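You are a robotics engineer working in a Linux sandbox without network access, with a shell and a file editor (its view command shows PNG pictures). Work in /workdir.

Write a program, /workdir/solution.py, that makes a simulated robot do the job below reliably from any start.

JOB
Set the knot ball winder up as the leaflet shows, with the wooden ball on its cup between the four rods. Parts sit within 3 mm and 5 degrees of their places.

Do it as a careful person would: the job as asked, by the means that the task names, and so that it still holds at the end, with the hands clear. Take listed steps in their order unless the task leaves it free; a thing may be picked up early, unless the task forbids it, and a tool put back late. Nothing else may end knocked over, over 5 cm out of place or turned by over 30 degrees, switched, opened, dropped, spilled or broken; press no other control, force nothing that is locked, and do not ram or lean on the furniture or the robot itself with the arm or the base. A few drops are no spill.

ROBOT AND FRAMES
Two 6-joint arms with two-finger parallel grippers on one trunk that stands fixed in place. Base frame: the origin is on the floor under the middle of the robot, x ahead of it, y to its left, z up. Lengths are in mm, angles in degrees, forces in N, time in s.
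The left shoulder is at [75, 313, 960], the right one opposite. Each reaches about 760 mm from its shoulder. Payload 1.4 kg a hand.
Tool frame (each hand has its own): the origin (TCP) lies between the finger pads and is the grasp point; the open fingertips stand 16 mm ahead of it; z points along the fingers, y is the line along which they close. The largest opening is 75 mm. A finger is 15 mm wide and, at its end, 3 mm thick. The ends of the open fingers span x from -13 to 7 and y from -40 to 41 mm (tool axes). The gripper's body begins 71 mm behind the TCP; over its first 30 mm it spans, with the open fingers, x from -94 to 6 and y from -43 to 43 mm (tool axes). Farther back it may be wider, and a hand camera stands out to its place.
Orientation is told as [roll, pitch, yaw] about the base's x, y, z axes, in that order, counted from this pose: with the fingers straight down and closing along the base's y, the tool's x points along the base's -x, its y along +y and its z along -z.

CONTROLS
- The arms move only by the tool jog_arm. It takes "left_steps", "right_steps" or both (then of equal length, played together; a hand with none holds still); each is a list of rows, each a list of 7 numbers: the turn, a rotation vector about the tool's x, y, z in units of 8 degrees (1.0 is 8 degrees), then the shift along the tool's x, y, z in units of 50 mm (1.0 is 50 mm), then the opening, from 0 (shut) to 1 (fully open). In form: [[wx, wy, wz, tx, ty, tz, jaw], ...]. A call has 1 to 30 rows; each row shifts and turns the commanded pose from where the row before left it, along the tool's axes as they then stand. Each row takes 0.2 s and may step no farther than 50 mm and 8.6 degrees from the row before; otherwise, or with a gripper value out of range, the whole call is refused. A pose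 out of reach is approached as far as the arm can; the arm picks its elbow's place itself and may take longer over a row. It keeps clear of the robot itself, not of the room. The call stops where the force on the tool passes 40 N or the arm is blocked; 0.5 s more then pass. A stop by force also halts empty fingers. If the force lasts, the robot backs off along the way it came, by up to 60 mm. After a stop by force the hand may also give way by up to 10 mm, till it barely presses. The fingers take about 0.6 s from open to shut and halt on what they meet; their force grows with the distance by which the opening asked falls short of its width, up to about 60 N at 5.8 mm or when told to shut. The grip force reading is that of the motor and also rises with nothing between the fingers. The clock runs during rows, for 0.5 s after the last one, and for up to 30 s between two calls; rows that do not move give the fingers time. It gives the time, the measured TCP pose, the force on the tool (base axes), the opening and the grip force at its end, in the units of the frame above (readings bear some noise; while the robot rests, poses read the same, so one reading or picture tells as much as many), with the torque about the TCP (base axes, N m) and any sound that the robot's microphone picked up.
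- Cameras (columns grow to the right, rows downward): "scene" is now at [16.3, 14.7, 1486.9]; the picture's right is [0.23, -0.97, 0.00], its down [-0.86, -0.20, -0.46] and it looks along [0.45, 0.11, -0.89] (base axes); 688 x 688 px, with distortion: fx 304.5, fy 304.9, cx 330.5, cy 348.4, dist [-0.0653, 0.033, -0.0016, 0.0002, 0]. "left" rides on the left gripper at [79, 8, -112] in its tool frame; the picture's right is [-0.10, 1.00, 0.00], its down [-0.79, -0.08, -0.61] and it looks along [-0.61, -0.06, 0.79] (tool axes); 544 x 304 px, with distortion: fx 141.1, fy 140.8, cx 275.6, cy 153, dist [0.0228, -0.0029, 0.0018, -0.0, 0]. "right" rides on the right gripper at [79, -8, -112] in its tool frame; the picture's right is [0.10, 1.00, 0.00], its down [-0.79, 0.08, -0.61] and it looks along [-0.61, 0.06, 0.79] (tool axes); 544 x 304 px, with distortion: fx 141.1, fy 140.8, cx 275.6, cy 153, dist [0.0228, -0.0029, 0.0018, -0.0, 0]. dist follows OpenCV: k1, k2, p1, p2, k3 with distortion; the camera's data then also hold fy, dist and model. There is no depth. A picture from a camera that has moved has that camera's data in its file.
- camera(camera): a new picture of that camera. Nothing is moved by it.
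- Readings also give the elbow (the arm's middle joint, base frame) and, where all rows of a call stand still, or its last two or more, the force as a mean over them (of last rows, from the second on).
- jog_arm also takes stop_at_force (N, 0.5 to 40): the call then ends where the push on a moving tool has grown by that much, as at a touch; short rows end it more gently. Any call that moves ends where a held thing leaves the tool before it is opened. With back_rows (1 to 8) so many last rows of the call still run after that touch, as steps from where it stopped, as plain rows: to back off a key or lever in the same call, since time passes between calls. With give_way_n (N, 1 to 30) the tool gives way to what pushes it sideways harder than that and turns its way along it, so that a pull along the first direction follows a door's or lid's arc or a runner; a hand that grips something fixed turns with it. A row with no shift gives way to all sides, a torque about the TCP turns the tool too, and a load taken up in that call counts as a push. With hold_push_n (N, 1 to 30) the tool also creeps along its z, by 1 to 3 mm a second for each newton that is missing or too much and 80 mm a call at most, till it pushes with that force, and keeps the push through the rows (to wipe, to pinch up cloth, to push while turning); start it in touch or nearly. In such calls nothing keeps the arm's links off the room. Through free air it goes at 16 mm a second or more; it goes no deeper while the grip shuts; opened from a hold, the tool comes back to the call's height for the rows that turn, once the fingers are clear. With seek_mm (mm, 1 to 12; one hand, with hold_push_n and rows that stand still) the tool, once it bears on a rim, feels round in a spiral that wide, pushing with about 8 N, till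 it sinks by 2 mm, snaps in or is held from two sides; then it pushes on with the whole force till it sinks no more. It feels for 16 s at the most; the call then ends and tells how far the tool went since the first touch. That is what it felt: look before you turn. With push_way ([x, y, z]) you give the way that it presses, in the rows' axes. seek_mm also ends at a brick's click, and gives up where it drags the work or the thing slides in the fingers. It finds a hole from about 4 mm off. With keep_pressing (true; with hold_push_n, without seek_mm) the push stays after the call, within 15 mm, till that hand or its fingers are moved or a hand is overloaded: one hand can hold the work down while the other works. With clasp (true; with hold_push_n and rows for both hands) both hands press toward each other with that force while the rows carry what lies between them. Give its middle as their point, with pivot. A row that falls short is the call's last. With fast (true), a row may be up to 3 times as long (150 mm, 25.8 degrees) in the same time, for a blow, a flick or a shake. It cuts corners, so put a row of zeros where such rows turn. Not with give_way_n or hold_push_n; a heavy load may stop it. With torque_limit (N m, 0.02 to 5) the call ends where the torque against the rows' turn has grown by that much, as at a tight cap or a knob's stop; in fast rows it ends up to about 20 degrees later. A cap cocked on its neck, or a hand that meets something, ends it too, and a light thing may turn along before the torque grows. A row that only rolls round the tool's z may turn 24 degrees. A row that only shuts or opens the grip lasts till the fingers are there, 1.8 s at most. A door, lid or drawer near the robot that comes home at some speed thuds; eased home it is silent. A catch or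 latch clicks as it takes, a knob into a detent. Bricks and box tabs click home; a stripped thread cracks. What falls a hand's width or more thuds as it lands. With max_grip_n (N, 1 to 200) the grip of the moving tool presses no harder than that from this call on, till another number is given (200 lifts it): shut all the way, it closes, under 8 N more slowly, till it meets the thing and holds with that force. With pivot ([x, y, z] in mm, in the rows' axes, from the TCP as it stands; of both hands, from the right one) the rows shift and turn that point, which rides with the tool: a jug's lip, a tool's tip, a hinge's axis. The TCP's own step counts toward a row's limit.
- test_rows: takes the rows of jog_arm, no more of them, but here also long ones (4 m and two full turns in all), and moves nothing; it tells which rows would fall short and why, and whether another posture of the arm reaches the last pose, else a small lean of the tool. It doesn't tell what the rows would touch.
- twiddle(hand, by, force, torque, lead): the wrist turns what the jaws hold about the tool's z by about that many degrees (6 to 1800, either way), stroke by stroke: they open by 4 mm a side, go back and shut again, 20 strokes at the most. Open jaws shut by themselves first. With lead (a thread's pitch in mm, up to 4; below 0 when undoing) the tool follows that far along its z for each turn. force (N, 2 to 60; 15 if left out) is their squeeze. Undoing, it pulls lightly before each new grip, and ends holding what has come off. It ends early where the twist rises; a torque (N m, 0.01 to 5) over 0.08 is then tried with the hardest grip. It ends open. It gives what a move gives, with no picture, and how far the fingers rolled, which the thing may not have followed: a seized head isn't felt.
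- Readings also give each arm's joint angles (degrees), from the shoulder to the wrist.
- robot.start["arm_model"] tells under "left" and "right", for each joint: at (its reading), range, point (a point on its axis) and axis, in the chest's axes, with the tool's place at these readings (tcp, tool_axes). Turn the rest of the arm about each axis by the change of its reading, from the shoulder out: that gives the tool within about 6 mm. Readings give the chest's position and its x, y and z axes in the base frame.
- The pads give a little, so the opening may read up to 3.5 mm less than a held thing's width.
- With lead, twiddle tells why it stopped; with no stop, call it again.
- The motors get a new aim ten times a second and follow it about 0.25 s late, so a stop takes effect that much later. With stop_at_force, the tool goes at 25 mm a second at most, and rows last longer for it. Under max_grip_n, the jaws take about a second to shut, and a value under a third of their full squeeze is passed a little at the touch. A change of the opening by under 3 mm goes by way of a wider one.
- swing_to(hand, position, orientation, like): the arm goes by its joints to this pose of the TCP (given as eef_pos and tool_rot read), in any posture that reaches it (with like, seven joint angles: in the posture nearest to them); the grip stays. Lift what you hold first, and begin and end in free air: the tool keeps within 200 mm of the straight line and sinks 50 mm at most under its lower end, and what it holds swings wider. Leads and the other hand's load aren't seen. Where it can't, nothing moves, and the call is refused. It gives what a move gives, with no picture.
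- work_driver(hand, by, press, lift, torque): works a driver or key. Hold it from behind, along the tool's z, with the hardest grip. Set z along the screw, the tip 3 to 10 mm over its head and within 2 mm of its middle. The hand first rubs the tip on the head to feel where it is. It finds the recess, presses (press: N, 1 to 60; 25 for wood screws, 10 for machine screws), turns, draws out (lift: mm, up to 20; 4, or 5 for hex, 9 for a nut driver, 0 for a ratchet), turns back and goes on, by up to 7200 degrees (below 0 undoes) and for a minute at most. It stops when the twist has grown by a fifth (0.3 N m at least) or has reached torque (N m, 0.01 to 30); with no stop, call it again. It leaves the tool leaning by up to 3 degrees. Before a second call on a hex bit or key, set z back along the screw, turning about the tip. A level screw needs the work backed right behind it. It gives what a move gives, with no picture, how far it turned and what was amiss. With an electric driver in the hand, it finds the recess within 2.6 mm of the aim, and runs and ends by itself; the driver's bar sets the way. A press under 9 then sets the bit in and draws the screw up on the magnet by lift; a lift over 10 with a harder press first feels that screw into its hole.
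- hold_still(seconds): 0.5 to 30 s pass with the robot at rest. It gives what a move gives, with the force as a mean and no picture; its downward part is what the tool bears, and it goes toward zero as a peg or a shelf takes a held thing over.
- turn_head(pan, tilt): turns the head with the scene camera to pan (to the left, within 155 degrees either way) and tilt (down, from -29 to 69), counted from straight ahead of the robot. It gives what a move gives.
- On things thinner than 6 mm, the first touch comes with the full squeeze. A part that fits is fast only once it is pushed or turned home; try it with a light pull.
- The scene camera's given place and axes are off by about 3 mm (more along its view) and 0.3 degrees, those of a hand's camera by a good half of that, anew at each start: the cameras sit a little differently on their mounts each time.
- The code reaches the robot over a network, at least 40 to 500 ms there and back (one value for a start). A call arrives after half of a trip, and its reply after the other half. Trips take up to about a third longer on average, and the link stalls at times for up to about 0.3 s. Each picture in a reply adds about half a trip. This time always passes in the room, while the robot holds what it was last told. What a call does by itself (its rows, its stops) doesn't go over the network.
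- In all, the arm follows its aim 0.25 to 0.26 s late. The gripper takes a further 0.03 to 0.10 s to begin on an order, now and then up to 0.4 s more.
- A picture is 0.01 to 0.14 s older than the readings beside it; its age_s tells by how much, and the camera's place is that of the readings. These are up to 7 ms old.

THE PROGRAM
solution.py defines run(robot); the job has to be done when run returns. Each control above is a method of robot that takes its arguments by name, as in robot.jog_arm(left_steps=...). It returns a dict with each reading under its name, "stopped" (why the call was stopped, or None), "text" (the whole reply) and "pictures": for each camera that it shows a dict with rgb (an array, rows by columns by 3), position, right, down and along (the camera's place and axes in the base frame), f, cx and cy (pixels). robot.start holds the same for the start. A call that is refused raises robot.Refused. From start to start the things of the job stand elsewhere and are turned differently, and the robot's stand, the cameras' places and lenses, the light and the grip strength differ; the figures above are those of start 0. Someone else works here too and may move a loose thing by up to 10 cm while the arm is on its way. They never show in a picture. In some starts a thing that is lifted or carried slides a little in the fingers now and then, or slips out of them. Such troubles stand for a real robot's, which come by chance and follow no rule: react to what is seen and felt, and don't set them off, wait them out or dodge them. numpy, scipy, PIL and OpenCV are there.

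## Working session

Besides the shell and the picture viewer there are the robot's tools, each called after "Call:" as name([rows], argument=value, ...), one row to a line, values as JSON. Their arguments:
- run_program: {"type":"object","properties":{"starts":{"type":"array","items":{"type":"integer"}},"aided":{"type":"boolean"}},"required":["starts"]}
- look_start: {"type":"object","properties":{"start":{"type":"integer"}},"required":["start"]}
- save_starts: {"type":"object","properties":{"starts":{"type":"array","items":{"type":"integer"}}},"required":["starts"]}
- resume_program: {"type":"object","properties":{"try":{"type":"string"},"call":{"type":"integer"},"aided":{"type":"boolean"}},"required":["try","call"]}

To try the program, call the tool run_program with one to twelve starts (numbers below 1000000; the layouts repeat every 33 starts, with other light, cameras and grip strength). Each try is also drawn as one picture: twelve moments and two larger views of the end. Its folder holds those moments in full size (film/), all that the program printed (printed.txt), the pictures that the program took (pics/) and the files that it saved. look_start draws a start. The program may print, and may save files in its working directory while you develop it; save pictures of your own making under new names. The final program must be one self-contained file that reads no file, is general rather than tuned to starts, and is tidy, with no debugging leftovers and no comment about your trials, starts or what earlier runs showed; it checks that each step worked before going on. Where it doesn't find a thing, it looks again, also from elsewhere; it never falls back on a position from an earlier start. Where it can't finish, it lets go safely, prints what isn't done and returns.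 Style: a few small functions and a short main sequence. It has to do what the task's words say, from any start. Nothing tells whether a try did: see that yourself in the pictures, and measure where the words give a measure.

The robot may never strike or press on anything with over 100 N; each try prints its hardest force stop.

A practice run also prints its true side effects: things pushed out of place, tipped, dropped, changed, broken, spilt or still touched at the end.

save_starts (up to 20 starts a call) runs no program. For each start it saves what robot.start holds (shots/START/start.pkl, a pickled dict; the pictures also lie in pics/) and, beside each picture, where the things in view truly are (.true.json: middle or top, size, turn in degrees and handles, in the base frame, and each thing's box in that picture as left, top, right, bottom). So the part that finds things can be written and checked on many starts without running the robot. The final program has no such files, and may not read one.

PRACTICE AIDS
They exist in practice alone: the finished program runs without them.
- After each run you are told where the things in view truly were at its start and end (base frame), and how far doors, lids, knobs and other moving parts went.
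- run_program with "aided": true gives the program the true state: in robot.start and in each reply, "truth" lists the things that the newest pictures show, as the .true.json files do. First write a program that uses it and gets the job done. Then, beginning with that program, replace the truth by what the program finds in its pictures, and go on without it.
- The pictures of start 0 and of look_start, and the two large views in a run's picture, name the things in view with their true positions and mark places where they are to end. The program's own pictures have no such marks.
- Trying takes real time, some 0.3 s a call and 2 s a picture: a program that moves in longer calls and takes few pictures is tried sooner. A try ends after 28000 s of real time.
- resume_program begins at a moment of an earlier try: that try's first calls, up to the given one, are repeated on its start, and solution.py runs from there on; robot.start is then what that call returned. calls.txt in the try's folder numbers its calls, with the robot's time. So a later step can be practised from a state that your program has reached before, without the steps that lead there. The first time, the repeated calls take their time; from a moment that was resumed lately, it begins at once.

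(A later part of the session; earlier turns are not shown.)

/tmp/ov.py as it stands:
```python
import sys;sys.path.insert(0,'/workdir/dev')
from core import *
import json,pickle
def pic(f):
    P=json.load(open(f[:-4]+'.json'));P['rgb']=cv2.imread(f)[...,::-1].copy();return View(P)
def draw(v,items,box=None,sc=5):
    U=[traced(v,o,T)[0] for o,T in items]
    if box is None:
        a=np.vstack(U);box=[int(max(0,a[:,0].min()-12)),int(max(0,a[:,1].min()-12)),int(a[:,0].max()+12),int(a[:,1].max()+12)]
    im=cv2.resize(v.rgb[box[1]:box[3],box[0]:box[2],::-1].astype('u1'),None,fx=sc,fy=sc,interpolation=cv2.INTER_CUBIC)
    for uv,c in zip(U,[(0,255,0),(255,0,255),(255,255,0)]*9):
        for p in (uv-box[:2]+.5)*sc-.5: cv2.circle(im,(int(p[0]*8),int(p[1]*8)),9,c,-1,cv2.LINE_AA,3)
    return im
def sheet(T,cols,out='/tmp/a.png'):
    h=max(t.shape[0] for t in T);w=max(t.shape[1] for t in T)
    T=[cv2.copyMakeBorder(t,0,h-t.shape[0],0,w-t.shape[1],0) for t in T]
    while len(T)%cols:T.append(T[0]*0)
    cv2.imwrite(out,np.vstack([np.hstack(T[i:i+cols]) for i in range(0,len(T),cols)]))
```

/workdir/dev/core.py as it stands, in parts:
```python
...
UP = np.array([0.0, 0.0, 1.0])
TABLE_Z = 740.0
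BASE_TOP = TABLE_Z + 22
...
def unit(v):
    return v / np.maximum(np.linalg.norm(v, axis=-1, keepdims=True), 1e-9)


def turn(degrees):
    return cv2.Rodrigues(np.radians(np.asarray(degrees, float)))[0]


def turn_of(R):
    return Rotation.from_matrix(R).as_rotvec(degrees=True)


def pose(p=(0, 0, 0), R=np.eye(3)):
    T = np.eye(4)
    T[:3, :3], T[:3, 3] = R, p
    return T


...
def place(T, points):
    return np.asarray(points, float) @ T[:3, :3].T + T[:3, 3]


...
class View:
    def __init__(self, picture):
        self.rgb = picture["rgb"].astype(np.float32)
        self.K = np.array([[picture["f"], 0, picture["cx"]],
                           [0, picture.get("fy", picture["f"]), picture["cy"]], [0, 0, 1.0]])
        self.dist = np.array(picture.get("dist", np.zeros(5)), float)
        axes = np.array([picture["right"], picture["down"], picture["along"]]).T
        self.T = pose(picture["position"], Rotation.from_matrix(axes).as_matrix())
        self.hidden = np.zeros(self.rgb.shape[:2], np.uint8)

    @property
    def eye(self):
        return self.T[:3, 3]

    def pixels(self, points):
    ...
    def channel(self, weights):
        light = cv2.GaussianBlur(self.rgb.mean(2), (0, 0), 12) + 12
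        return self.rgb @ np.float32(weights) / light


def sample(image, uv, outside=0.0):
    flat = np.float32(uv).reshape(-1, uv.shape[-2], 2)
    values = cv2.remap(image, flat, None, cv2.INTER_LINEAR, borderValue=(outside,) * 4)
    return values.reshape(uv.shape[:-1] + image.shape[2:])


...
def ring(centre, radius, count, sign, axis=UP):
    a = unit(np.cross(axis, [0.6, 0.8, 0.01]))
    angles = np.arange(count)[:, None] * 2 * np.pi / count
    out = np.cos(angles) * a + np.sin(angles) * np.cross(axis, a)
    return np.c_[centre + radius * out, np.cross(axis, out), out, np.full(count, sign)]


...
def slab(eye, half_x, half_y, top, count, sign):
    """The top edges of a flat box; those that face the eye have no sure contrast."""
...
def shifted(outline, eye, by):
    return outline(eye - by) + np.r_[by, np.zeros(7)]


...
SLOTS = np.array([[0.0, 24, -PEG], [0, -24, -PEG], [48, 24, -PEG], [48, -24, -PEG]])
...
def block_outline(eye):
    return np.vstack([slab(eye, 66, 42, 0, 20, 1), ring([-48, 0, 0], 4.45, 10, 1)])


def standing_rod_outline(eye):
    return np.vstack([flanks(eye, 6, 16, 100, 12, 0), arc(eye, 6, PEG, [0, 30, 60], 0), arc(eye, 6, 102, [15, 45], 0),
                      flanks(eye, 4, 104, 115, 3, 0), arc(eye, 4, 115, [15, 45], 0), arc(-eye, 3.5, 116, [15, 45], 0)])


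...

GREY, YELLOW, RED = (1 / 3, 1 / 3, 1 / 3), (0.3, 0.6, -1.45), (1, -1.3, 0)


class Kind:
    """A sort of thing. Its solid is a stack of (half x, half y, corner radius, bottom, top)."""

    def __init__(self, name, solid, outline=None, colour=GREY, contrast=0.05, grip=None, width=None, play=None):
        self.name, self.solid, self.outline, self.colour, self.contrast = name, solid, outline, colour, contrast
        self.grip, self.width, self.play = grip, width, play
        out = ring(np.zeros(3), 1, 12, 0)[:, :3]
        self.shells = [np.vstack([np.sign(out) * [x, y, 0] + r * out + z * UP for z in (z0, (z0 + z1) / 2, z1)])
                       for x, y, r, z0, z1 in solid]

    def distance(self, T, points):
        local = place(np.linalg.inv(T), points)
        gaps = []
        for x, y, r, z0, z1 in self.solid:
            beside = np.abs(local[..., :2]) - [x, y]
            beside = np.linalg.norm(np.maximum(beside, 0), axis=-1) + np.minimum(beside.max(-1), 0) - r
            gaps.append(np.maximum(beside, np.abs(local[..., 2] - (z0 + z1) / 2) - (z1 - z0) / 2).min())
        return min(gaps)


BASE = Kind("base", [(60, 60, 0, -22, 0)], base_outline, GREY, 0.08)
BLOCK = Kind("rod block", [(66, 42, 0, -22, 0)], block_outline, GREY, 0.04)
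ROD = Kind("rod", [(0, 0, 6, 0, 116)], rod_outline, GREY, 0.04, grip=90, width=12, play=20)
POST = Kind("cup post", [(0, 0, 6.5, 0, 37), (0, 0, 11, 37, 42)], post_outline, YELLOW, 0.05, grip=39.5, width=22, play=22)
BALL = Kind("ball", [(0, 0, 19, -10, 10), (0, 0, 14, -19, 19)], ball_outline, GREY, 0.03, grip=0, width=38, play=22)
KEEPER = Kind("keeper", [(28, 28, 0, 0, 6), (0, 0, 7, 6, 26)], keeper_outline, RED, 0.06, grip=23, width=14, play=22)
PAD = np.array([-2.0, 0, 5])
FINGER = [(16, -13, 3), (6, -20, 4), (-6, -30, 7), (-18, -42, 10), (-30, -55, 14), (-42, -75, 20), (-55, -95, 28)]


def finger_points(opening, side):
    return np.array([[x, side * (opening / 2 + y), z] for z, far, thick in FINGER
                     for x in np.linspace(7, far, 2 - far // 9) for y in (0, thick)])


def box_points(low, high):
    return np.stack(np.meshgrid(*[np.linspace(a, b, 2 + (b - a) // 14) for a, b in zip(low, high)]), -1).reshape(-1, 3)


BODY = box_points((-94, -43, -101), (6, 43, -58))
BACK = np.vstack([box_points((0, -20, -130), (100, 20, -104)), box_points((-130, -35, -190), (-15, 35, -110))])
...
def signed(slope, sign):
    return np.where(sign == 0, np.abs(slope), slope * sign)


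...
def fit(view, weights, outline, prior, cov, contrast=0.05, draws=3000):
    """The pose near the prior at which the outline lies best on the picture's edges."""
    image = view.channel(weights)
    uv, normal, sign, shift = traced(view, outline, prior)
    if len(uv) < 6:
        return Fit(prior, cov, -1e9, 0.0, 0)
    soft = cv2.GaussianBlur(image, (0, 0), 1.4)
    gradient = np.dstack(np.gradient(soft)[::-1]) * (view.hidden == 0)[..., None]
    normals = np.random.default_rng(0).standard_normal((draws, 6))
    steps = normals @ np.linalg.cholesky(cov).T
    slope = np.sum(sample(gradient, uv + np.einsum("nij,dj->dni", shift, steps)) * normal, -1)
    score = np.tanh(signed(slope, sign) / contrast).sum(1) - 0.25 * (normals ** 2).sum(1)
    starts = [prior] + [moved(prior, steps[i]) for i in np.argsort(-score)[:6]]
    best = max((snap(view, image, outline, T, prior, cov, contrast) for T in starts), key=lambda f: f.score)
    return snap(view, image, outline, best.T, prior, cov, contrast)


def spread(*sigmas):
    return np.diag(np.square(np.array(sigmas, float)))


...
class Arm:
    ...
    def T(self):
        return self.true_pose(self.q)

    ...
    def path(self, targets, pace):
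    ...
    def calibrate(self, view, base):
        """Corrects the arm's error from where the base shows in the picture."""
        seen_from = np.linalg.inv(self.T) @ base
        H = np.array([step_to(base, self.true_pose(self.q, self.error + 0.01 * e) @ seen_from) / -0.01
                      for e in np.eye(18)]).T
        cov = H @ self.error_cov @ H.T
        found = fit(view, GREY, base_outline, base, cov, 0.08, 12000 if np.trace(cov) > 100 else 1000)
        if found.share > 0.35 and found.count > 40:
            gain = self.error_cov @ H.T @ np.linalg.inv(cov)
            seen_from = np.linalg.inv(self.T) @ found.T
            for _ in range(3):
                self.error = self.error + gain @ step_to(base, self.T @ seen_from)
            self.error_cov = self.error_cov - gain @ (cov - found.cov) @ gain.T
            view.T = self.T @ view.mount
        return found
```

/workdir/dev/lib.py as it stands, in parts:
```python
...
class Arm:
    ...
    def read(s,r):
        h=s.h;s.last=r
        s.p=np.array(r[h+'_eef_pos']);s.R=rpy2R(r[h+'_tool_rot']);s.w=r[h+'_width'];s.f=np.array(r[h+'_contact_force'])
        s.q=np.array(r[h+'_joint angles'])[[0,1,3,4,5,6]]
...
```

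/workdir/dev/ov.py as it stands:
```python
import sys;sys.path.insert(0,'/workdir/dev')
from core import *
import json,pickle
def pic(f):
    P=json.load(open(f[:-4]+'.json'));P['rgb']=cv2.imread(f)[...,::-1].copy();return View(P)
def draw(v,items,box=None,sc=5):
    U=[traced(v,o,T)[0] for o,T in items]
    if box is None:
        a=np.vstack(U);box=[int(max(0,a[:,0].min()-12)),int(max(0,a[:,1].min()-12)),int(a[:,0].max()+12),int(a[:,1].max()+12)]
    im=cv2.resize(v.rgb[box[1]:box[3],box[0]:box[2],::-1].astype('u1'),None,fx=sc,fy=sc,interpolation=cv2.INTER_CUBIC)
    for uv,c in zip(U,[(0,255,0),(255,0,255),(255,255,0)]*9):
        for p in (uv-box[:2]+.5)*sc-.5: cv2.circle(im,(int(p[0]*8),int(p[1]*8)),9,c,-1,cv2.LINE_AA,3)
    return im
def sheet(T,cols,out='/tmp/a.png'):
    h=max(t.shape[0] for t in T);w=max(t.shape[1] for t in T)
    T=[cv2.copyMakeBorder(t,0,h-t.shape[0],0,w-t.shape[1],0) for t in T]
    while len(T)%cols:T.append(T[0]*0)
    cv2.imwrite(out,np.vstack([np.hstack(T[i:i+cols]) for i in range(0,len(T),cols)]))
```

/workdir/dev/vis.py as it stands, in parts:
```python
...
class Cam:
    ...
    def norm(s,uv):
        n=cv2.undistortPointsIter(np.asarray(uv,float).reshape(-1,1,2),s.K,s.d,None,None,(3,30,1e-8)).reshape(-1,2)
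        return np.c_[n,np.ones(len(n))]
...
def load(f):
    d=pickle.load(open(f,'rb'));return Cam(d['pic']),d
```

```bash
cd /workdir; cat runs/014*/out.txt
```

```text
  #4 cal left 0.88 150 [ 1.8  6.9  0.1 -0.2  1.5  2.5]
  #6 cal left 0.94 127 [-0.3 -1.  -0.4  0.   0.1 -0.1]
  #8 cal left 0.89 157 [-0.1 -0.5  0.3  0.  -0.  -0.1]
  #10 cal left 0.91 152 [-0.2 -2.8  0.5 -0.4  0.3 -0.3]
  #10 block 0.57 256 [ 3.9  1.2  0.3 -0.3 -0.3  0.3]
  #12 cal left 0.90 157 [ 0.4 -0.7  0.8 -0.1  0.  -0. ]
  #12 block 0.59 256 [ 0.4 -0.1  0.   0.2  0.1  0. ]
  #14 cal left 0.91 161 [ 0.6 -0.5  0.3  0.1  0.  -0.1]
  #14 block 0.62 247 [ 0.4 -0.  -0.4  0.1 -0.1 -0.1]
miss [-0.5  0.1 -0.4 -0.1 -0.1  0. ]
width 10.6
  #16 hand 0.61 41 [ 7.7 -2.8  2.4 -1.4 -3.5 -0. ] sd [0.6 0.4 0.6 0.4 0.6 0.5] mid [478.6 151.5 807.2] [([470.0, 153.0, 805.0], 0)]
  #18 hand 0.72 42 [ 0.4 -0.1 -0.3 -0.3 -0.2 -0. ] sd [0.6 0.3 0.7 0.3 0.5 0.5] mid [473.  153.5 827.9] [([468.0, 153.0, 828.0], 0)]
  #20 hand 0.65 42 [ 0.1  0.6  0.5  0.2  0.2 -0. ] sd [0.6 0.3 0.7 0.4 0.6 0.5] mid [473.  153.5 925. ] [([468.0, 153.0, 925.0], 1)]
  #22 cal left 0.91 138 [-0.1  1.  -0.6 -0.  -0.2  0.1]
  #22 hand 0.64 41 [ 0.6 -0.6 -0.6 -0.3 -0.3 -0. ] sd [0.5 0.5 0.6 0.5 0.5 0.5] mid [416.9  -2.1 844.2] [([412.0, -2.0, 845.0], 1)]
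0 #28 off [0. 0.] settle [1.  1.7 0.7] t0 [-0.7  0.1  1.9] t1 [-0.3 -1.2 -6.1] F [ 1.3 -1.9  1. ] IN
  #28 hand 0.52 41 [ 1.8 -0.9 -0.5 -0.7 -0.6 -0. ] sd [0.7 0.6 0.6 0.5 0.6 0.5] mid [418.9  -4.4 813.4] [([413.0, -4.0, 814.0], 1)]
1 #33 off [0. 0.] settle [0.7] t0 [-0.7 -0.2  3.2] t1 [ 0.2 -0.9 -7.9] F [ 1.2 -0.9 -0.2] IN
2 #42 off [0. 0.] settle [1.2 1.6 1.3 1.1] t0 [-2.7  2.4  1.8] t1 [ 0.4 -0.  -1.1] F [-1.9  0.8  2.2] drag [-1.  -2.1 -4.7] IN
3 #49 off [0. 0.] settle [1.9 0.1] t0 [0.1 0.  3.5] t1 [ 0.5 -0.8 -7. ] F [ 2.6 -2.3 -0.1] IN
4 #55 off [0.1 2.7] settle [0.9 0.3] t0 [0.1 3.  1.8] t1 [ 1.7  1.4 -0.3] F [ 3.3 -2.6  4.6] drag [ 0.5 -0.8 -0.3] out
5 #61 off [-2.1  2.7] settle [0.8] t0 [-2.7  2.2  2.3] t1 [-1.2  2.2 -0.2] F [-0.1  0.   4.5] drag [-0.2 -2.7 -8.1] IN
6 #68 off [-1.1 -0.5] settle [2.9 0.7] t0 [-1.5  0.1  1.7] t1 [ 0.3 -1.5 -7.2] F [-0.4 -0.6 -0.3] IN
  #68 hand 0.61 42 [ 2.4 -1.6 -0.  -1.  -1.1 -0. ] sd [0.6 0.5 0.7 0.5 0.5 0.5] mid [419.8  -4.9 812.7] [([414.0, -4.0, 813.0], 1)]
7 #73 off [ 2.  -0.5] settle [0.7] t0 [ 2.7 -0.6  2. ] t1 [ 1.  -0.8 -3.1] F [ 0.6 -0.5  2.1] IN
8 #82 off [ 0.3 -2.8] settle [1.9 1.6 1.5 0.9] t0 [ 0.8 -1.9  3.1] t1 [-0.  -1.1 -7.2] F [ 1.  -0.7  0.1] IN
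9 #87 off [1.5 0.2] settle [0.3] t0 [ 1.6 -0.1  3.5] t1 [ 1.  -0.5 -3.1] F [ 0.  -0.6  1.4] IN
10 #92 off [-1.   1.7] settle [0.1] t0 [-1.   1.6  1.3] t1 [ 1.  -0.5 -5.5] F [-0.3  0.5  1. ] IN
11 #98 off [-1.2 -0.3] settle [2.7 0.6] t0 [-1.4  0.3  2.9] t1 [ 0.7 -0.3 -5.8] F [ 1.  -0.4  1.2] IN
12 #107 off [-2.2 -0.6] settle [2.6 1.7 1.5 1.7] t0 [-1.4  0.5  3. ] t1 [ 0.4 -0.8 -5.2] F [ 0.7 -0.9  1.2] IN
  #107 hand 0.51 42 [ 2.3 -1.5  0.3 -1.  -1.  -0. ] sd [0.5 0.5 0.6 0.5 0.5 0.5] mid [419.5  -4.2 815.1] [([413.0, -3.0, 815.0], 1)]
13 #113 off [-1.8 -1.4] settle [2.5 0.7] t0 [-2.3 -1.   3. ] t1 [-1.9 -2.1 -0.7] F [ 2.1 -1.9  5.6] drag [ 1.2  1.  -4.6] IN
14 #123 off [ 1.5 -1.3] settle [2.3 1.8 1.3 1. ] t0 [ 2.2 -0.1  2.9] t1 [ 0.6 -0.7 -7.9] F [-2.1  1.2  1.3] IN
15 #131 off [-0.1  2.9] settle [2.2 1.  0.8 0.5] t0 [0.1 3.4 2.5] t1 [ 2.1  3.  -0.4] F [-0.2  0.5  4.3] drag [ 3.9 -2.3 -0.2] out
16 #137 off [2.8 1.3] settle [0.4] t0 [3.1 1.1 2.2] t1 [ 4.9 -0.  -0.5] F [-2.8  1.1  4.9] drag [ 3.7 -2.   0.1] out
17 #147 off [ 0.2 -1.3] settle [3.3 2.8 2.7 2.6] t0 [1.5 0.7 2.6] t1 [ 3.   0.2 -0.2] F [-0.2  1.4  2.7] drag [ 2.9 -0.7  0.2] out
18 #155 off [-2.   2.8] settle [1.9 1.1 0.6] t0 [-1.9  3.4  1.8] t1 [-1.   2.8 -0.5] F [-1.5  1.4  1.9] drag [ 0.5 -1.9 -8.1] IN
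  #156 hand 0.43 44 [ 3.2 -0.1  0.5 -0.6 -0.9 -0. ] sd [0.5 0.5 0.7 0.5 0.5 0.5] mid [421.5  -4.7 812.3] [([415.0, -4.0, 811.0], 2)]
19 #165 off [ 0.1 -2.3] settle [1.9 2.1 1.6 1.6] t0 [-0.3 -0.3  2.2] t1 [ 0.8 -1.  -7.2] F [0.7 0.  0.6] IN
20 #171 off [0.7 1.7] settle [1.2 0.8] t0 [1.4 2.  1.6] t1 [ 2.3  0.5 -0.5] F [-4.6  2.2  2.5] drag [ 1.4 -1.1  0.2] out
21 #178 off [0.7 2.5] settle [1.6 0.7] t0 [1.  3.2 2.3] t1 [ 1.1  2.5 -0.5] F [-0.2 -1.1  4.7] drag [ 2.8 -3.6 -0.3] out
22 #185 off [-2.8  0.2] settle [3.2 0.7] t0 [-3.1  0.8  2.7] t1 [-1.7  0.1 -0.6] F [0.1 0.1 5.6] drag [ 2.1 -0.5 -9. ] IN
23 #195 off [-0.2 -2.6] settle [2.2 1.2 1.  2.5] t0 [-1.  -0.8  2.3] t1 [ 0.4 -1.3 -6.3] F [-0.6 -0.2  0. ] IN
  #197 cal left 0.88 130 [-1.4 -0.7 -0.6  0.   0.  -0.1]
  #197 hand 0.63 42 [ 0.2  0.2  0.   0.   0.  -0. ] sd [0.4 0.4 0.6 0.4 0.5 0.5] mid [417.4  -2.4 824.6] [([412.0, -3.0, 825.0], 2)]
```

```bash
cd /workdir
cat > /tmp/s.py <<'E'
import sys;sys.path.insert(0,'/workdir/dev')
from ov import *
np.set_printoptions(precision=2,suppress=True)
O=[]
for s in (0,1,2,3,4,5,6,8,9,10,11,12):
    d=pickle.load(open(f'runs/007_start{s}/scene0.pkl','rb'));v=View(d['pic'])
    x,y=np.meshgrid(np.arange(900,180,-2.),np.arange(480,-500,-2.),indexing='ij')
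    im=np.log(cv2.GaussianBlur(sample(v.rgb,v.pixels(np.dstack([x,y,x*0+759]))),(0,0),1)+12)
    f=np.dstack([im.mean(2),im[...,0]-im[...,1],im[...,1]-im[...,2]])
    med=np.median(f[(abs(x-500)<110)&(abs(y)<380)],0);f-=med
    out=f'{s} med {med}'
    for t in d['truth']:
        if t['name'] in('wooden ball','ball rest','cup post','keeper plate','rod block'):
            c=t['centre'];r=np.hypot(x-c[0],y-c[1]);out+=f" {t['name'][-4:]} {f[r<(14 if t['name']!='cup post' else 6)].mean(0)}"
    print(out)
    if s in(0,3,6,10):O.append((128+f[::1]*[0,900,0]).clip(0,255)[...,1].astype('u1'));O.append((128+f*400).clip(0,255)[...,2].astype('u1'))
sheet(O,4)
E
rm -f /tmp/a.png; python3 /tmp/s.py
```

```text
0 med [5.02 0.13 0.27] post [-0.72  0.13  0.29] ball [-0.21  0.07  0.07] late [-0.73  0.79 -0.16] lock [-0.43  0.11  0.04]
1 med [5.03 0.19 0.26] post [-0.52  0.18  0.56] ball [-0.09  0.06  0.09] late [-0.65  0.79 -0.16] rest [-0.42  0.11  0.07]
2 med [4.9  0.16 0.3 ] post [-0.5   0.15  0.5 ] ball [-0.21  0.07  0.06] late [-0.66  0.75 -0.17] rest [-0.43  0.11  0.07] lock [-0.43  0.12  0.03]
3 med [5.09 0.13 0.23] post [-0.39  0.12  0.4 ] ball [-0.12  0.06  0.06] late [-0.69  0.77 -0.16] lock [-0.42  0.1   0.04] rest [-0.41  0.11  0.06]
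4 med [5.16 0.11 0.19] post [-0.35  0.12  0.48] ball [-0.09  0.06  0.08] late [-0.68  0.76 -0.15] lock [-0.49  0.1   0.02] rest [-0.45  0.1   0.07]
5 med [4.92 0.14 0.25] post [-0.48  0.11  0.28] ball [-0.14  0.06  0.06] late [-0.78  0.8  -0.15] lock [-0.38  0.09  0.02] rest [-0.42  0.1   0.06]
6 med [5.2  0.13 0.24] post [-0.51  0.16  0.48] ball [-0.08  0.06  0.08] late [-0.78  0.81 -0.13] rest [-0.08  0.06  0.08] lock [-0.39  0.11  0.05]
8 med [5.15 0.14 0.23] post [-0.56  0.16  0.48] ball [-0.01  0.05  0.05] late [-0.7   0.76 -0.16] lock [-0.46  0.11  0.03] rest [-0.42  0.1   0.06]
9 med [4.98 0.12 0.26] post [-0.49  0.15  0.41] ball [-0.09  0.04  0.04] late [-0.76  0.8  -0.15] lock [-0.43  0.11  0.04]
10 med [5.19 0.17 0.24] post [-0.54  0.14  0.37] ball [-0.15  0.06  0.08] late [-0.71  0.8  -0.15] lock [-0.42  0.11  0.05]
11 med [5.08 0.11 0.18] post [-0.5   0.13  0.35] ball [-0.14  0.06  0.09] late [-0.72  0.8  -0.15] lock [-0.37  0.12  0.07]
12 med [5.21 0.11 0.18] post [-0.42  0.13  0.4 ] ball [-0.19  0.07  0.1 ] late [-0.65  0.74 -0.15] lock [-0.4   0.11  0.03] rest [-0.19  0.07  0.1 ]
```

View /tmp/a.png

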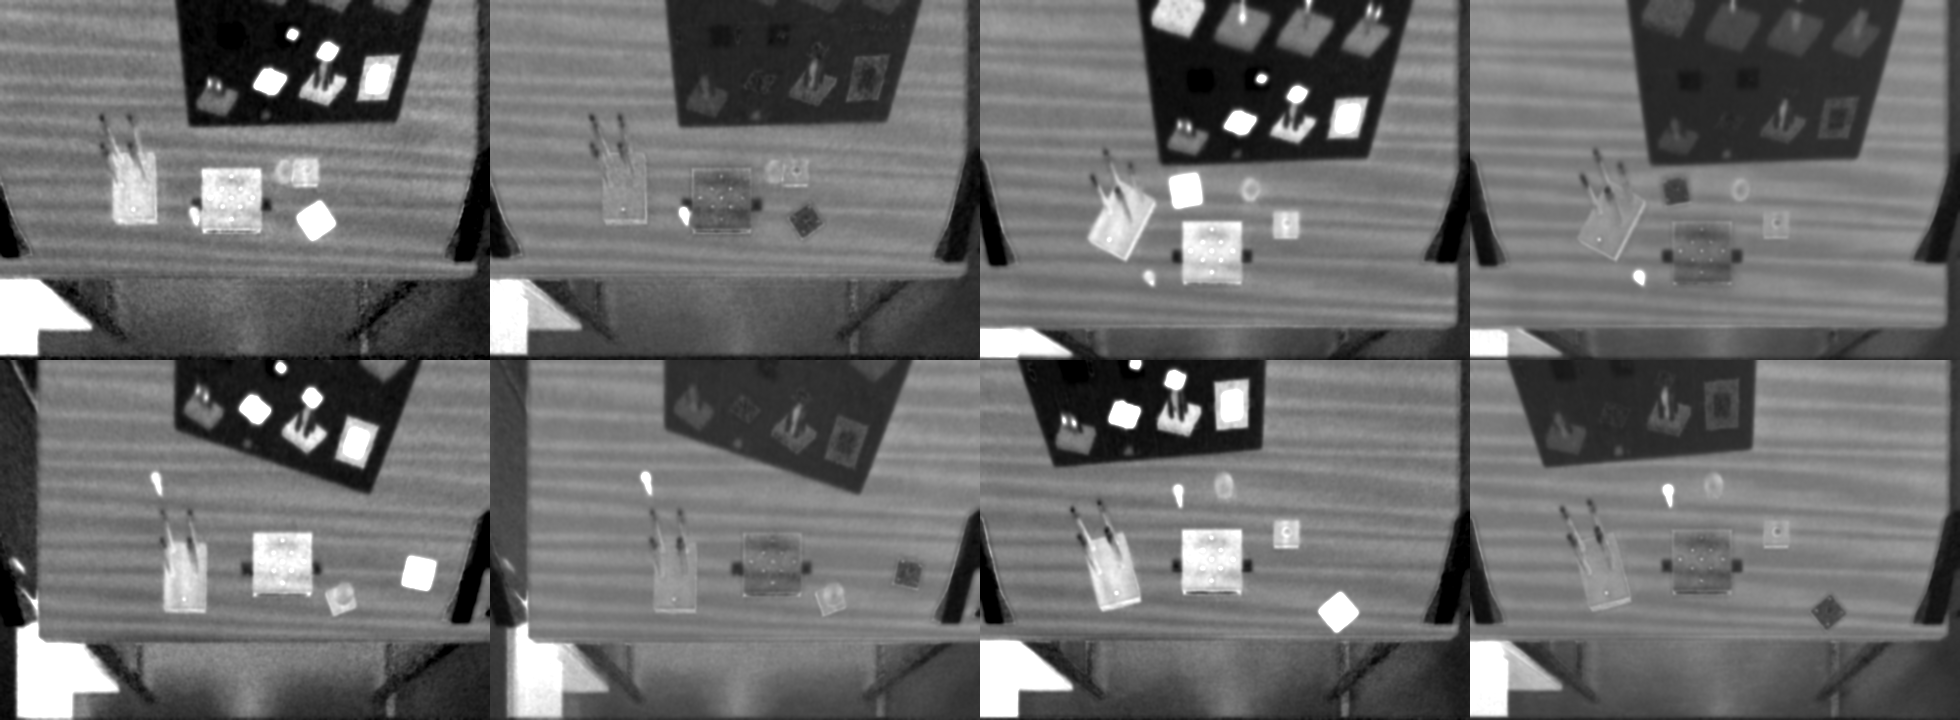

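```bash
cd /workdir; python3 - <<'E'
s=open('dev/core.py').read()
s=s.replace('''        light = cv2.GaussianBlur(self.rgb.mean(2), (0, 0), 12) + 12
        return self.rgb @ np.float32(weights) / light
''','''        """Two mixes of the colours, evened out for light, and their gradients."""
        if weights not in self.channels:
            light = cv2.GaussianBlur(self.rgb.mean(2), (0, 0), 12) + 12
            image = self.rgb @ np.float32(weights).T / light[..., None]
            self.channels[weights] = image, np.gradient(cv2.GaussianBlur(image, (0, 0), 1.4), axis=(1, 0))
        return self.channels[weights]
''')
s=s.replace('''np.zeros(self.rgb.shape[:2], np.uint8)
''','''np.zeros(self.rgb.shape[:2], np.uint8)
        self.channels = {}
''')
s=s.replace('''    return np.where(sign == 0, np.abs(slope), slope * sign)''','''    return np.where(sign == 0, np.hypot(slope[..., 0], slope[..., 1]), slope[..., 0] * sign)''')
s=s.replace('''    image = view.channel(weights)
''','''    image, (across, down) = view.channel(weights)
''')
s=s.replace('''    soft = cv2.GaussianBlur(image, (0, 0), 1.4)
    gradient = np.dstack(np.gradient(soft)[::-1]) * (view.hidden == 0)[..., None]
''','')
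s=s.replace('''    slope = np.sum(sample(gradient, uv + np.einsum("nij,dj->dni", shift, steps)) * normal, -1)
    score = np.tanh(signed(slope, sign) / contrast).sum(1) - 0.25 * (normals ** 2).sum(1)
''','''    at = uv + np.tensordot(steps, shift, (1, 2))
    slope = sample(across, at) * normal[:, :1] + sample(down, at) * normal[:, 1:]
    score = np.tanh(signed(slope, sign) / contrast) * (sample(view.hidden, at, 255) == 0)
    score = score.sum(1) - 0.25 * (normals ** 2).sum(1)
''')
s=s.replace('''GREY, YELLOW, RED = (1 / 3, 1 / 3, 1 / 3), (0.3, 0.6, -1.45), (1, -1.3, 0)
''','''GREY, YELLOW, RED, WARM = (1 / 3, 1 / 3, 1 / 3), (0.3, 0.6, -1.45), (1, -1.3, 0), (1, 0, -1.45)
''')
a=s.index('class Kind:');b=s.index('PAD = np.array')
s=s[:a]+'''class Kind:
    """A sort of thing.

    solid: a stack of (half x, half y, corner radius, bottom, top); level: its origin's height when at rest;
    tint: its lightness, redness and yellowness against the table's; patch: height and radius of that colour;
    grip: the height at which it is held, and its width there.
    """

    def __init__(self, name, solid, outline=None, colours=(GREY, WARM), contrast=0.05, level=TABLE_Z,
                 tint=None, patch=None, yaws=(0,), grip=None):
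        self.name, self.solid, self.outline, self.colours, self.contrast = name, solid, outline, colours, contrast
        self.level, self.tint, self.patch, self.yaws, self.grip = level, tint, patch, yaws, grip
        out = ring(np.zeros(3), 1, 12, 0)[:, :3]
        self.shells = [np.vstack([np.sign(out) * [x, y, 0] + r * out + z * UP for z in (z0, (z0 + z1) / 2, z1)])
                       for x, y, r, z0, z1 in solid]

    def distance(self, T, points):
        local = place(np.linalg.inv(T), points)
        gaps = []
        for x, y, r, z0, z1 in self.solid:
            beside = np.abs(local[..., :2]) - [x, y]
            beside = np.linalg.norm(np.maximum(beside, 0), axis=-1) + np.minimum(beside.max(-1), 0) - r
            gaps.append(np.maximum(beside, np.abs(local[..., 2] - (z0 + z1) / 2) - (z1 - z0) / 2).min())
        return min(gaps)

    def fit(self, view, prior, cov, draws=3000, outline=None):
        return fit(view, self.colours, outline or self.outline, prior, cov, self.contrast, draws)


BASE = Kind("base", [(60, 60, 0, -22, 0)], base_outline, contrast=0.08, level=BASE_TOP,
            tint=(-0.85, 0.2, -0.03), patch=(0, 55), yaws=(0, 30, -30))
BLOCK = Kind("rod block", [(66, 42, 0, -22, 0)], block_outline, contrast=0.04, level=BASE_TOP,
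             tint=(-0.42, 0.11, 0.04), patch=(0, 45), yaws=range(0, 360, 30))
REST = Kind("ball rest", [(25, 25, 0, 0, 12)], rest_outline, tint=(-0.42, 0.11, 0.06), patch=(12, 25), yaws=(0, 30, -30))
ROD = Kind("rod", [(0, 0, 6, 0, 116)], rod_outline, contrast=0.04, grip=(90, 12))
POST = Kind("cup post", [(0, 0, 6.5, 0, 37), (0, 0, 11, 37, 42)], post_outline, (YELLOW, GREY),
            tint=(-0.5, 0.15, 0.6), patch=(32, 10), grip=(39.5, 22))
BALL = Kind("ball", [(0, 0, 19, -10, 10), (0, 0, 14, -19, 19)], ball_outline, contrast=0.04, level=TABLE_Z + 19,
            tint=(-0.1, 0.06, 0.07), patch=(0, 18), grip=(1, 38))
KEEPER = Kind("keeper", [(28, 28, 0, 0, 6), (0, 0, 7, 6, 26)], keeper_outline, (RED, GREY), 0.06,
              tint=(-0.7, 0.78, -0.15), patch=(6, 26), yaws=(0, 30, -30), grip=(23, 14))
LEAFLET = Kind("leaflet", [(135 - z / 2, 210, 0, z - 10, z + 30) for z in range(0, 260, 30)])
'''+s[b:]
s=s.replace('''def standing_rod_outline''','''def rest_outline(eye):
    return slab(eye, 25, 25, 12, 10, 1)


def standing_rod_outline''')
s=s.replace('''        found = fit(view, GREY, base_outline, base, cov, 0.08, 12000 if np.trace(cov) > 100 else 1000)''','''        found = BASE.fit(view, base, cov, 12000 if np.trace(cov) > 100 else 1000)''')
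open('dev/core.py','w').write(s)
E
cat > dev/survey.py <<'E'
from core import *

GRID = np.dstack([*np.meshgrid(np.arange(140, 860, 2.0), np.arange(-460, 460, 2.0), indexing="ij"), np.zeros((360, 460))])


def tints(view, z):
    """The picture laid out at height z, as lightness, redness and yellowness against the table's."""
    rgb = np.log(cv2.GaussianBlur(sample(view.rgb, view.pixels(GRID + z * UP)), (0, 0), 1) + 12)
    tint = np.dstack([rgb.mean(2), rgb[..., 0] - rgb[..., 1], rgb[..., 1] - rgb[..., 2]])
    middle = tint[(np.abs(GRID[..., 0] - 500) < 110) & (np.abs(GRID[..., 1]) < 380)]
    return tint - np.median(middle[middle[:, 2] > np.percentile(middle[:, 2], 30)], 0)


def disc(radius):
    return cv2.getStructuringElement(cv2.MORPH_ELLIPSE, (int(radius) | 1,) * 2)


def largest_hull(mask):
    shapes = cv2.findContours(cv2.morphologyEx(np.uint8(mask), cv2.MORPH_OPEN, disc(5)), cv2.RETR_EXTERNAL,
                              cv2.CHAIN_APPROX_SIMPLE)[0]
    return cv2.convexHull(max(shapes, key=cv2.contourArea)) if shapes else np.zeros((1, 1, 2), np.int32)


def filled(hull):
    return cv2.fillConvexPoly(np.zeros(GRID.shape[:2], np.uint8), hull, 1) > 0


def free_table(view):
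    """Where the table top shows, less the leaflet, and the leaflet's pose."""
    tint = tints(view, TABLE_Z)
    table = filled(largest_hull((np.abs(tint) < [0.35, 0.06, 0.09]).all(2)))
    paper = largest_hull(table & (tint[..., 0] > -0.3) & (tint[..., 2] < -0.11) & (GRID[..., 0] > 400))
    if cv2.contourArea(paper) < 3000:
        return table, None
    corners = cv2.approxPolyDP(paper, 4, True)[:, 0]
    corners = GRID[corners[:, 1], corners[:, 0]]
    a, b = max(zip(corners, np.roll(corners, 1, 0)), key=lambda ends: ends[0][1] - ends[1][1])
    back = np.cross(unit(a - b), UP)
    leaflet = pose((a + b) / 2 + 135 * back + TABLE_Z * UP, np.c_[back, unit(a - b), UP])
    return table & ~filled(paper), leaflet


def spots(view, kind, area, count):
    """The places in the area whose colour is most like that of this kind."""
    height, radius = kind.patch
    z, tint = kind.level + height, np.array(kind.tint)
    miss = (tints(view, z) - tint) / ([0.2, 0.025, 0.04] + np.abs(tint) * [0.1, 0.2, 0.4])
    alike = np.exp(-0.5 * (miss ** 2).sum(2)).astype(np.float32)
    inner, outer = (cv2.filter2D(alike, -1, disc(r) / disc(r).sum()) for r in (radius, 1.7 * radius))
    score = inner - 0.7 * outer
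    below = view.eye + (GRID + z * UP - view.eye) * (view.eye[2] - TABLE_Z) / (view.eye[2] - z)
    score *= sample(np.uint8(area), (below - GRID[0, 0])[..., 1::-1] / 2)
    peaks = np.argwhere((score == cv2.dilate(score, disc(2 * radius))) & (score > max(0.06, 0.4 * score.max())))
    peaks = sorted(map(tuple, peaks), key=lambda at: -score[at])[:count]
    return [(GRID[at] + kind.level * UP, score[at]) for at in peaks]


def search(view, kind, area, outline=None):
    """The best outline fit among the spots of the right colour."""
    best = None
    for point, score in spots(view, kind, area, 3):
        slack = 2 + kind.patch[1] / 5
        cov = spread(slack, slack, 1, 0.2, 0.2, 10 if len(kind.yaws) > 1 else 0.1)
        for yaw in kind.yaws:
            found = kind.fit(view, pose(point, turn([0, 0, yaw])), cov, 1500, outline)
            found.colour = score
            if best is None or found.share + score > best.share + best.colour:
                best = found
    return best
E
cat > /tmp/s.py <<'E'
import sys,time;sys.path.insert(0,'/workdir/dev')
from ov import *
from survey import *
np.set_printoptions(precision=1,suppress=True)
out=lambda eye:np.vstack([block_outline(eye)]+[shifted(standing_rod_outline,eye,c) for c in SLOTS])
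N={'base':'x','rod block':'rod block','ball rest':'ball rest','cup post':'cup post','ball':'wooden ball','keeper':'keeper plate'}
for s in (0,1,2,3,4,5,6,8,9,10,11,12):
    d=pickle.load(open(f'runs/007_start{s}/scene0.pkl','rb'));v=View(d['pic']);t0=time.time()
    area,lf=free_table(v);o=f'{s} leaf {lf[:2,3]} {turn_of(lf[:3,:3])[2]:.0f}'
    for k in(BASE,BLOCK,KEEPER,POST,REST,BALL):
        f=search(v,k,area,out if k is BLOCK else None);t=[t for t in d['truth'] if t['name']==N[k.name]]
        if f is None:o+=f' | {k.name[-4:]} None';continue
        o+=f" | {k.name[-4:]} {f.share:.2f} {f.colour:.2f} {f.T[:2,3]-(t[0]['centre'][:2] if t else 0)}"
        if k in(BASE,BLOCK,KEEPER):o+=f" {(turn_of(f.T[:3,:3])[2]-(t[0]['yaw']+90 if t else 0)+45)%(360 if k is BLOCK else 90)-45:.0f}"
        if k in(BASE,BLOCK):
            L=place(np.linalg.inv(f.T),GRID);area&=~((abs(L[...,0])<k.solid[0][0])&(abs(L[...,1])<k.solid[0][1]))
    print(o,f'{time.time()-t0:.0f}s')
E
python3 /tmp/s.py
```

```text
0 leaf [ 806.  -102.4] 0 | base 0.90 0.14 [503.2  17.8] 0 | lock 0.66 0.47 [8.  4.4] 1 | eper 0.41 0.55 [8.9 1.6] -0 | post 0.83 0.43 [8.9 3. ] | rest 0.71 0.46 [ 564.1 -133.8] | ball 0.64 0.44 [8.3 3.1] 5s
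1 leaf [843.8 -50.9] 3 | base 0.89 0.17 [498.4 -84.7] 0 | lock 0.56 0.46 [496.2  44.8] 14 | eper 0.47 0.51 [5.  0.1] -0 | post 0.81 0.42 [ 4.4 -0.4] | rest 0.70 0.44 [2.5 0.7] | ball 0.54 0.45 [5.1 1.6] 7s
2 leaf [780.   74.2] 1 | base 0.96 0.13 [449.  -32.5] 0 | lock 0.61 0.46 [3.6 3.1] -0 | eper 0.48 0.44 [4.4 0.9] 0 | post 0.79 0.19 [2.8 3. ] | rest 0.71 0.44 [4.4 1.8] | ball 0.60 0.42 [2.7 3.5] 7s
3 leaf [728.9 -83.2] 2 | base 0.90 0.12 [397.5  16.9] 0 | lock 0.64 0.46 [2.4 2.6] 0 | eper 0.48 0.50 [3.8 2.6] -0 | post 0.68 0.22 [3.8 3.7] | rest 0.43 0.44 [3.2 0.5] | ball 0.42 0.44 [7.7 8. ] 6s
4 leaf [756.6 109.2] 19 | base 0.92 0.13 [395.5  66.6] -0 | lock 0.68 0.43 [0.5 2.5] 0 | eper 0.47 0.57 [-0.1  1.2] -0 | post 0.59 0.20 [1.1 3.1] | rest 0.44 0.42 [-6.7  0.9] | ball 0.45 0.51 [3.8 5.3] 6s
5 leaf [756.8 -57.7] -3 | base 0.96 0.10 [403.7 -38. ] -0 | lock 0.62 0.37 [ 7.9 -2.5] -0 | eper 0.44 0.56 [10.6 -3.1] 1 | post 0.82 0.40 [10.7 -2.8] | rest 0.52 0.43 [19.2 -3.7] | ball 0.68 0.48 [ 9.2 -3.7] 6s
6 leaf [ 844.9 -107.3] -19 | base 0.92 0.19 [495.6 -83.8] 0 | lock 0.66 0.45 [-0.3  1.4] 0 | eper 0.43 0.58 [2.4 0.9] 0 | post 0.79 0.37 [1.  1.8] | rest 0.47 0.34 [-0.9  0.1] | ball 0.60 0.45 [ 6.8 -1. ] 5s
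8 leaf [826.3 -30.3] 6 | base 0.93 0.15 [445.2 -31.9] 0 | lock 0.68 0.45 [-0.   3.9] -0 | eper 0.41 0.57 [0.1 1. ] 1 | post 0.86 0.33 [2.7 3.8] | rest 0.54 0.39 [0.  1.4] | ball 0.70 0.40 [-0.7  2. ] 6s
9 leaf [820.6  -1.5] -4 | base 0.88 0.14 [497.1  16.4] 0 | lock 0.64 0.49 [1.2 3.4] 0 | eper 0.45 0.58 [ 3.4 -0.7] -0 | post 0.88 0.42 [4.6 2.9] | rest 0.63 0.47 [ 557.4 -135.7] | ball 0.54 0.38 [11.9  3.9] 5s
10 leaf [855.5 145.3] 5 | base 0.88 0.17 [500.3  17.3] -0 | lock 0.70 0.47 [5.2 3.6] 0 | eper 0.43 0.57 [5.4 0. ] 1 | post 0.85 0.43 [8.9 3.6] | rest 0.64 0.42 [ 560.7 -134.7] | ball 0.55 0.45 [6.7 2. ] 5s
11 leaf [865.9 -51.1] 2 | base 0.93 0.21 [554.2 -34.8] 0 | lock 0.68 0.46 [7.6 1.4] 1 | eper 0.44 0.57 [10.2 -1. ] 0 | post 0.78 0.39 [10.6  0.9] | rest 0.71 0.43 [ 615.1 -185.7] | ball 0.78 0.41 [10.7 -0.6] 5s
12 leaf [804.5 -24.7] -5 | base 0.90 0.14 [447.6 -30.5] 0 | lock 0.59 0.45 [1.4 3.9] 0 | eper 0.44 0.53 [2.9 5.5] -1 | post 0.58 0.25 [4.4 3.8] | rest 0.54 0.35 [-4.8 10. ] | ball 0.59 0.41 [9.2 3.7] 3s
```

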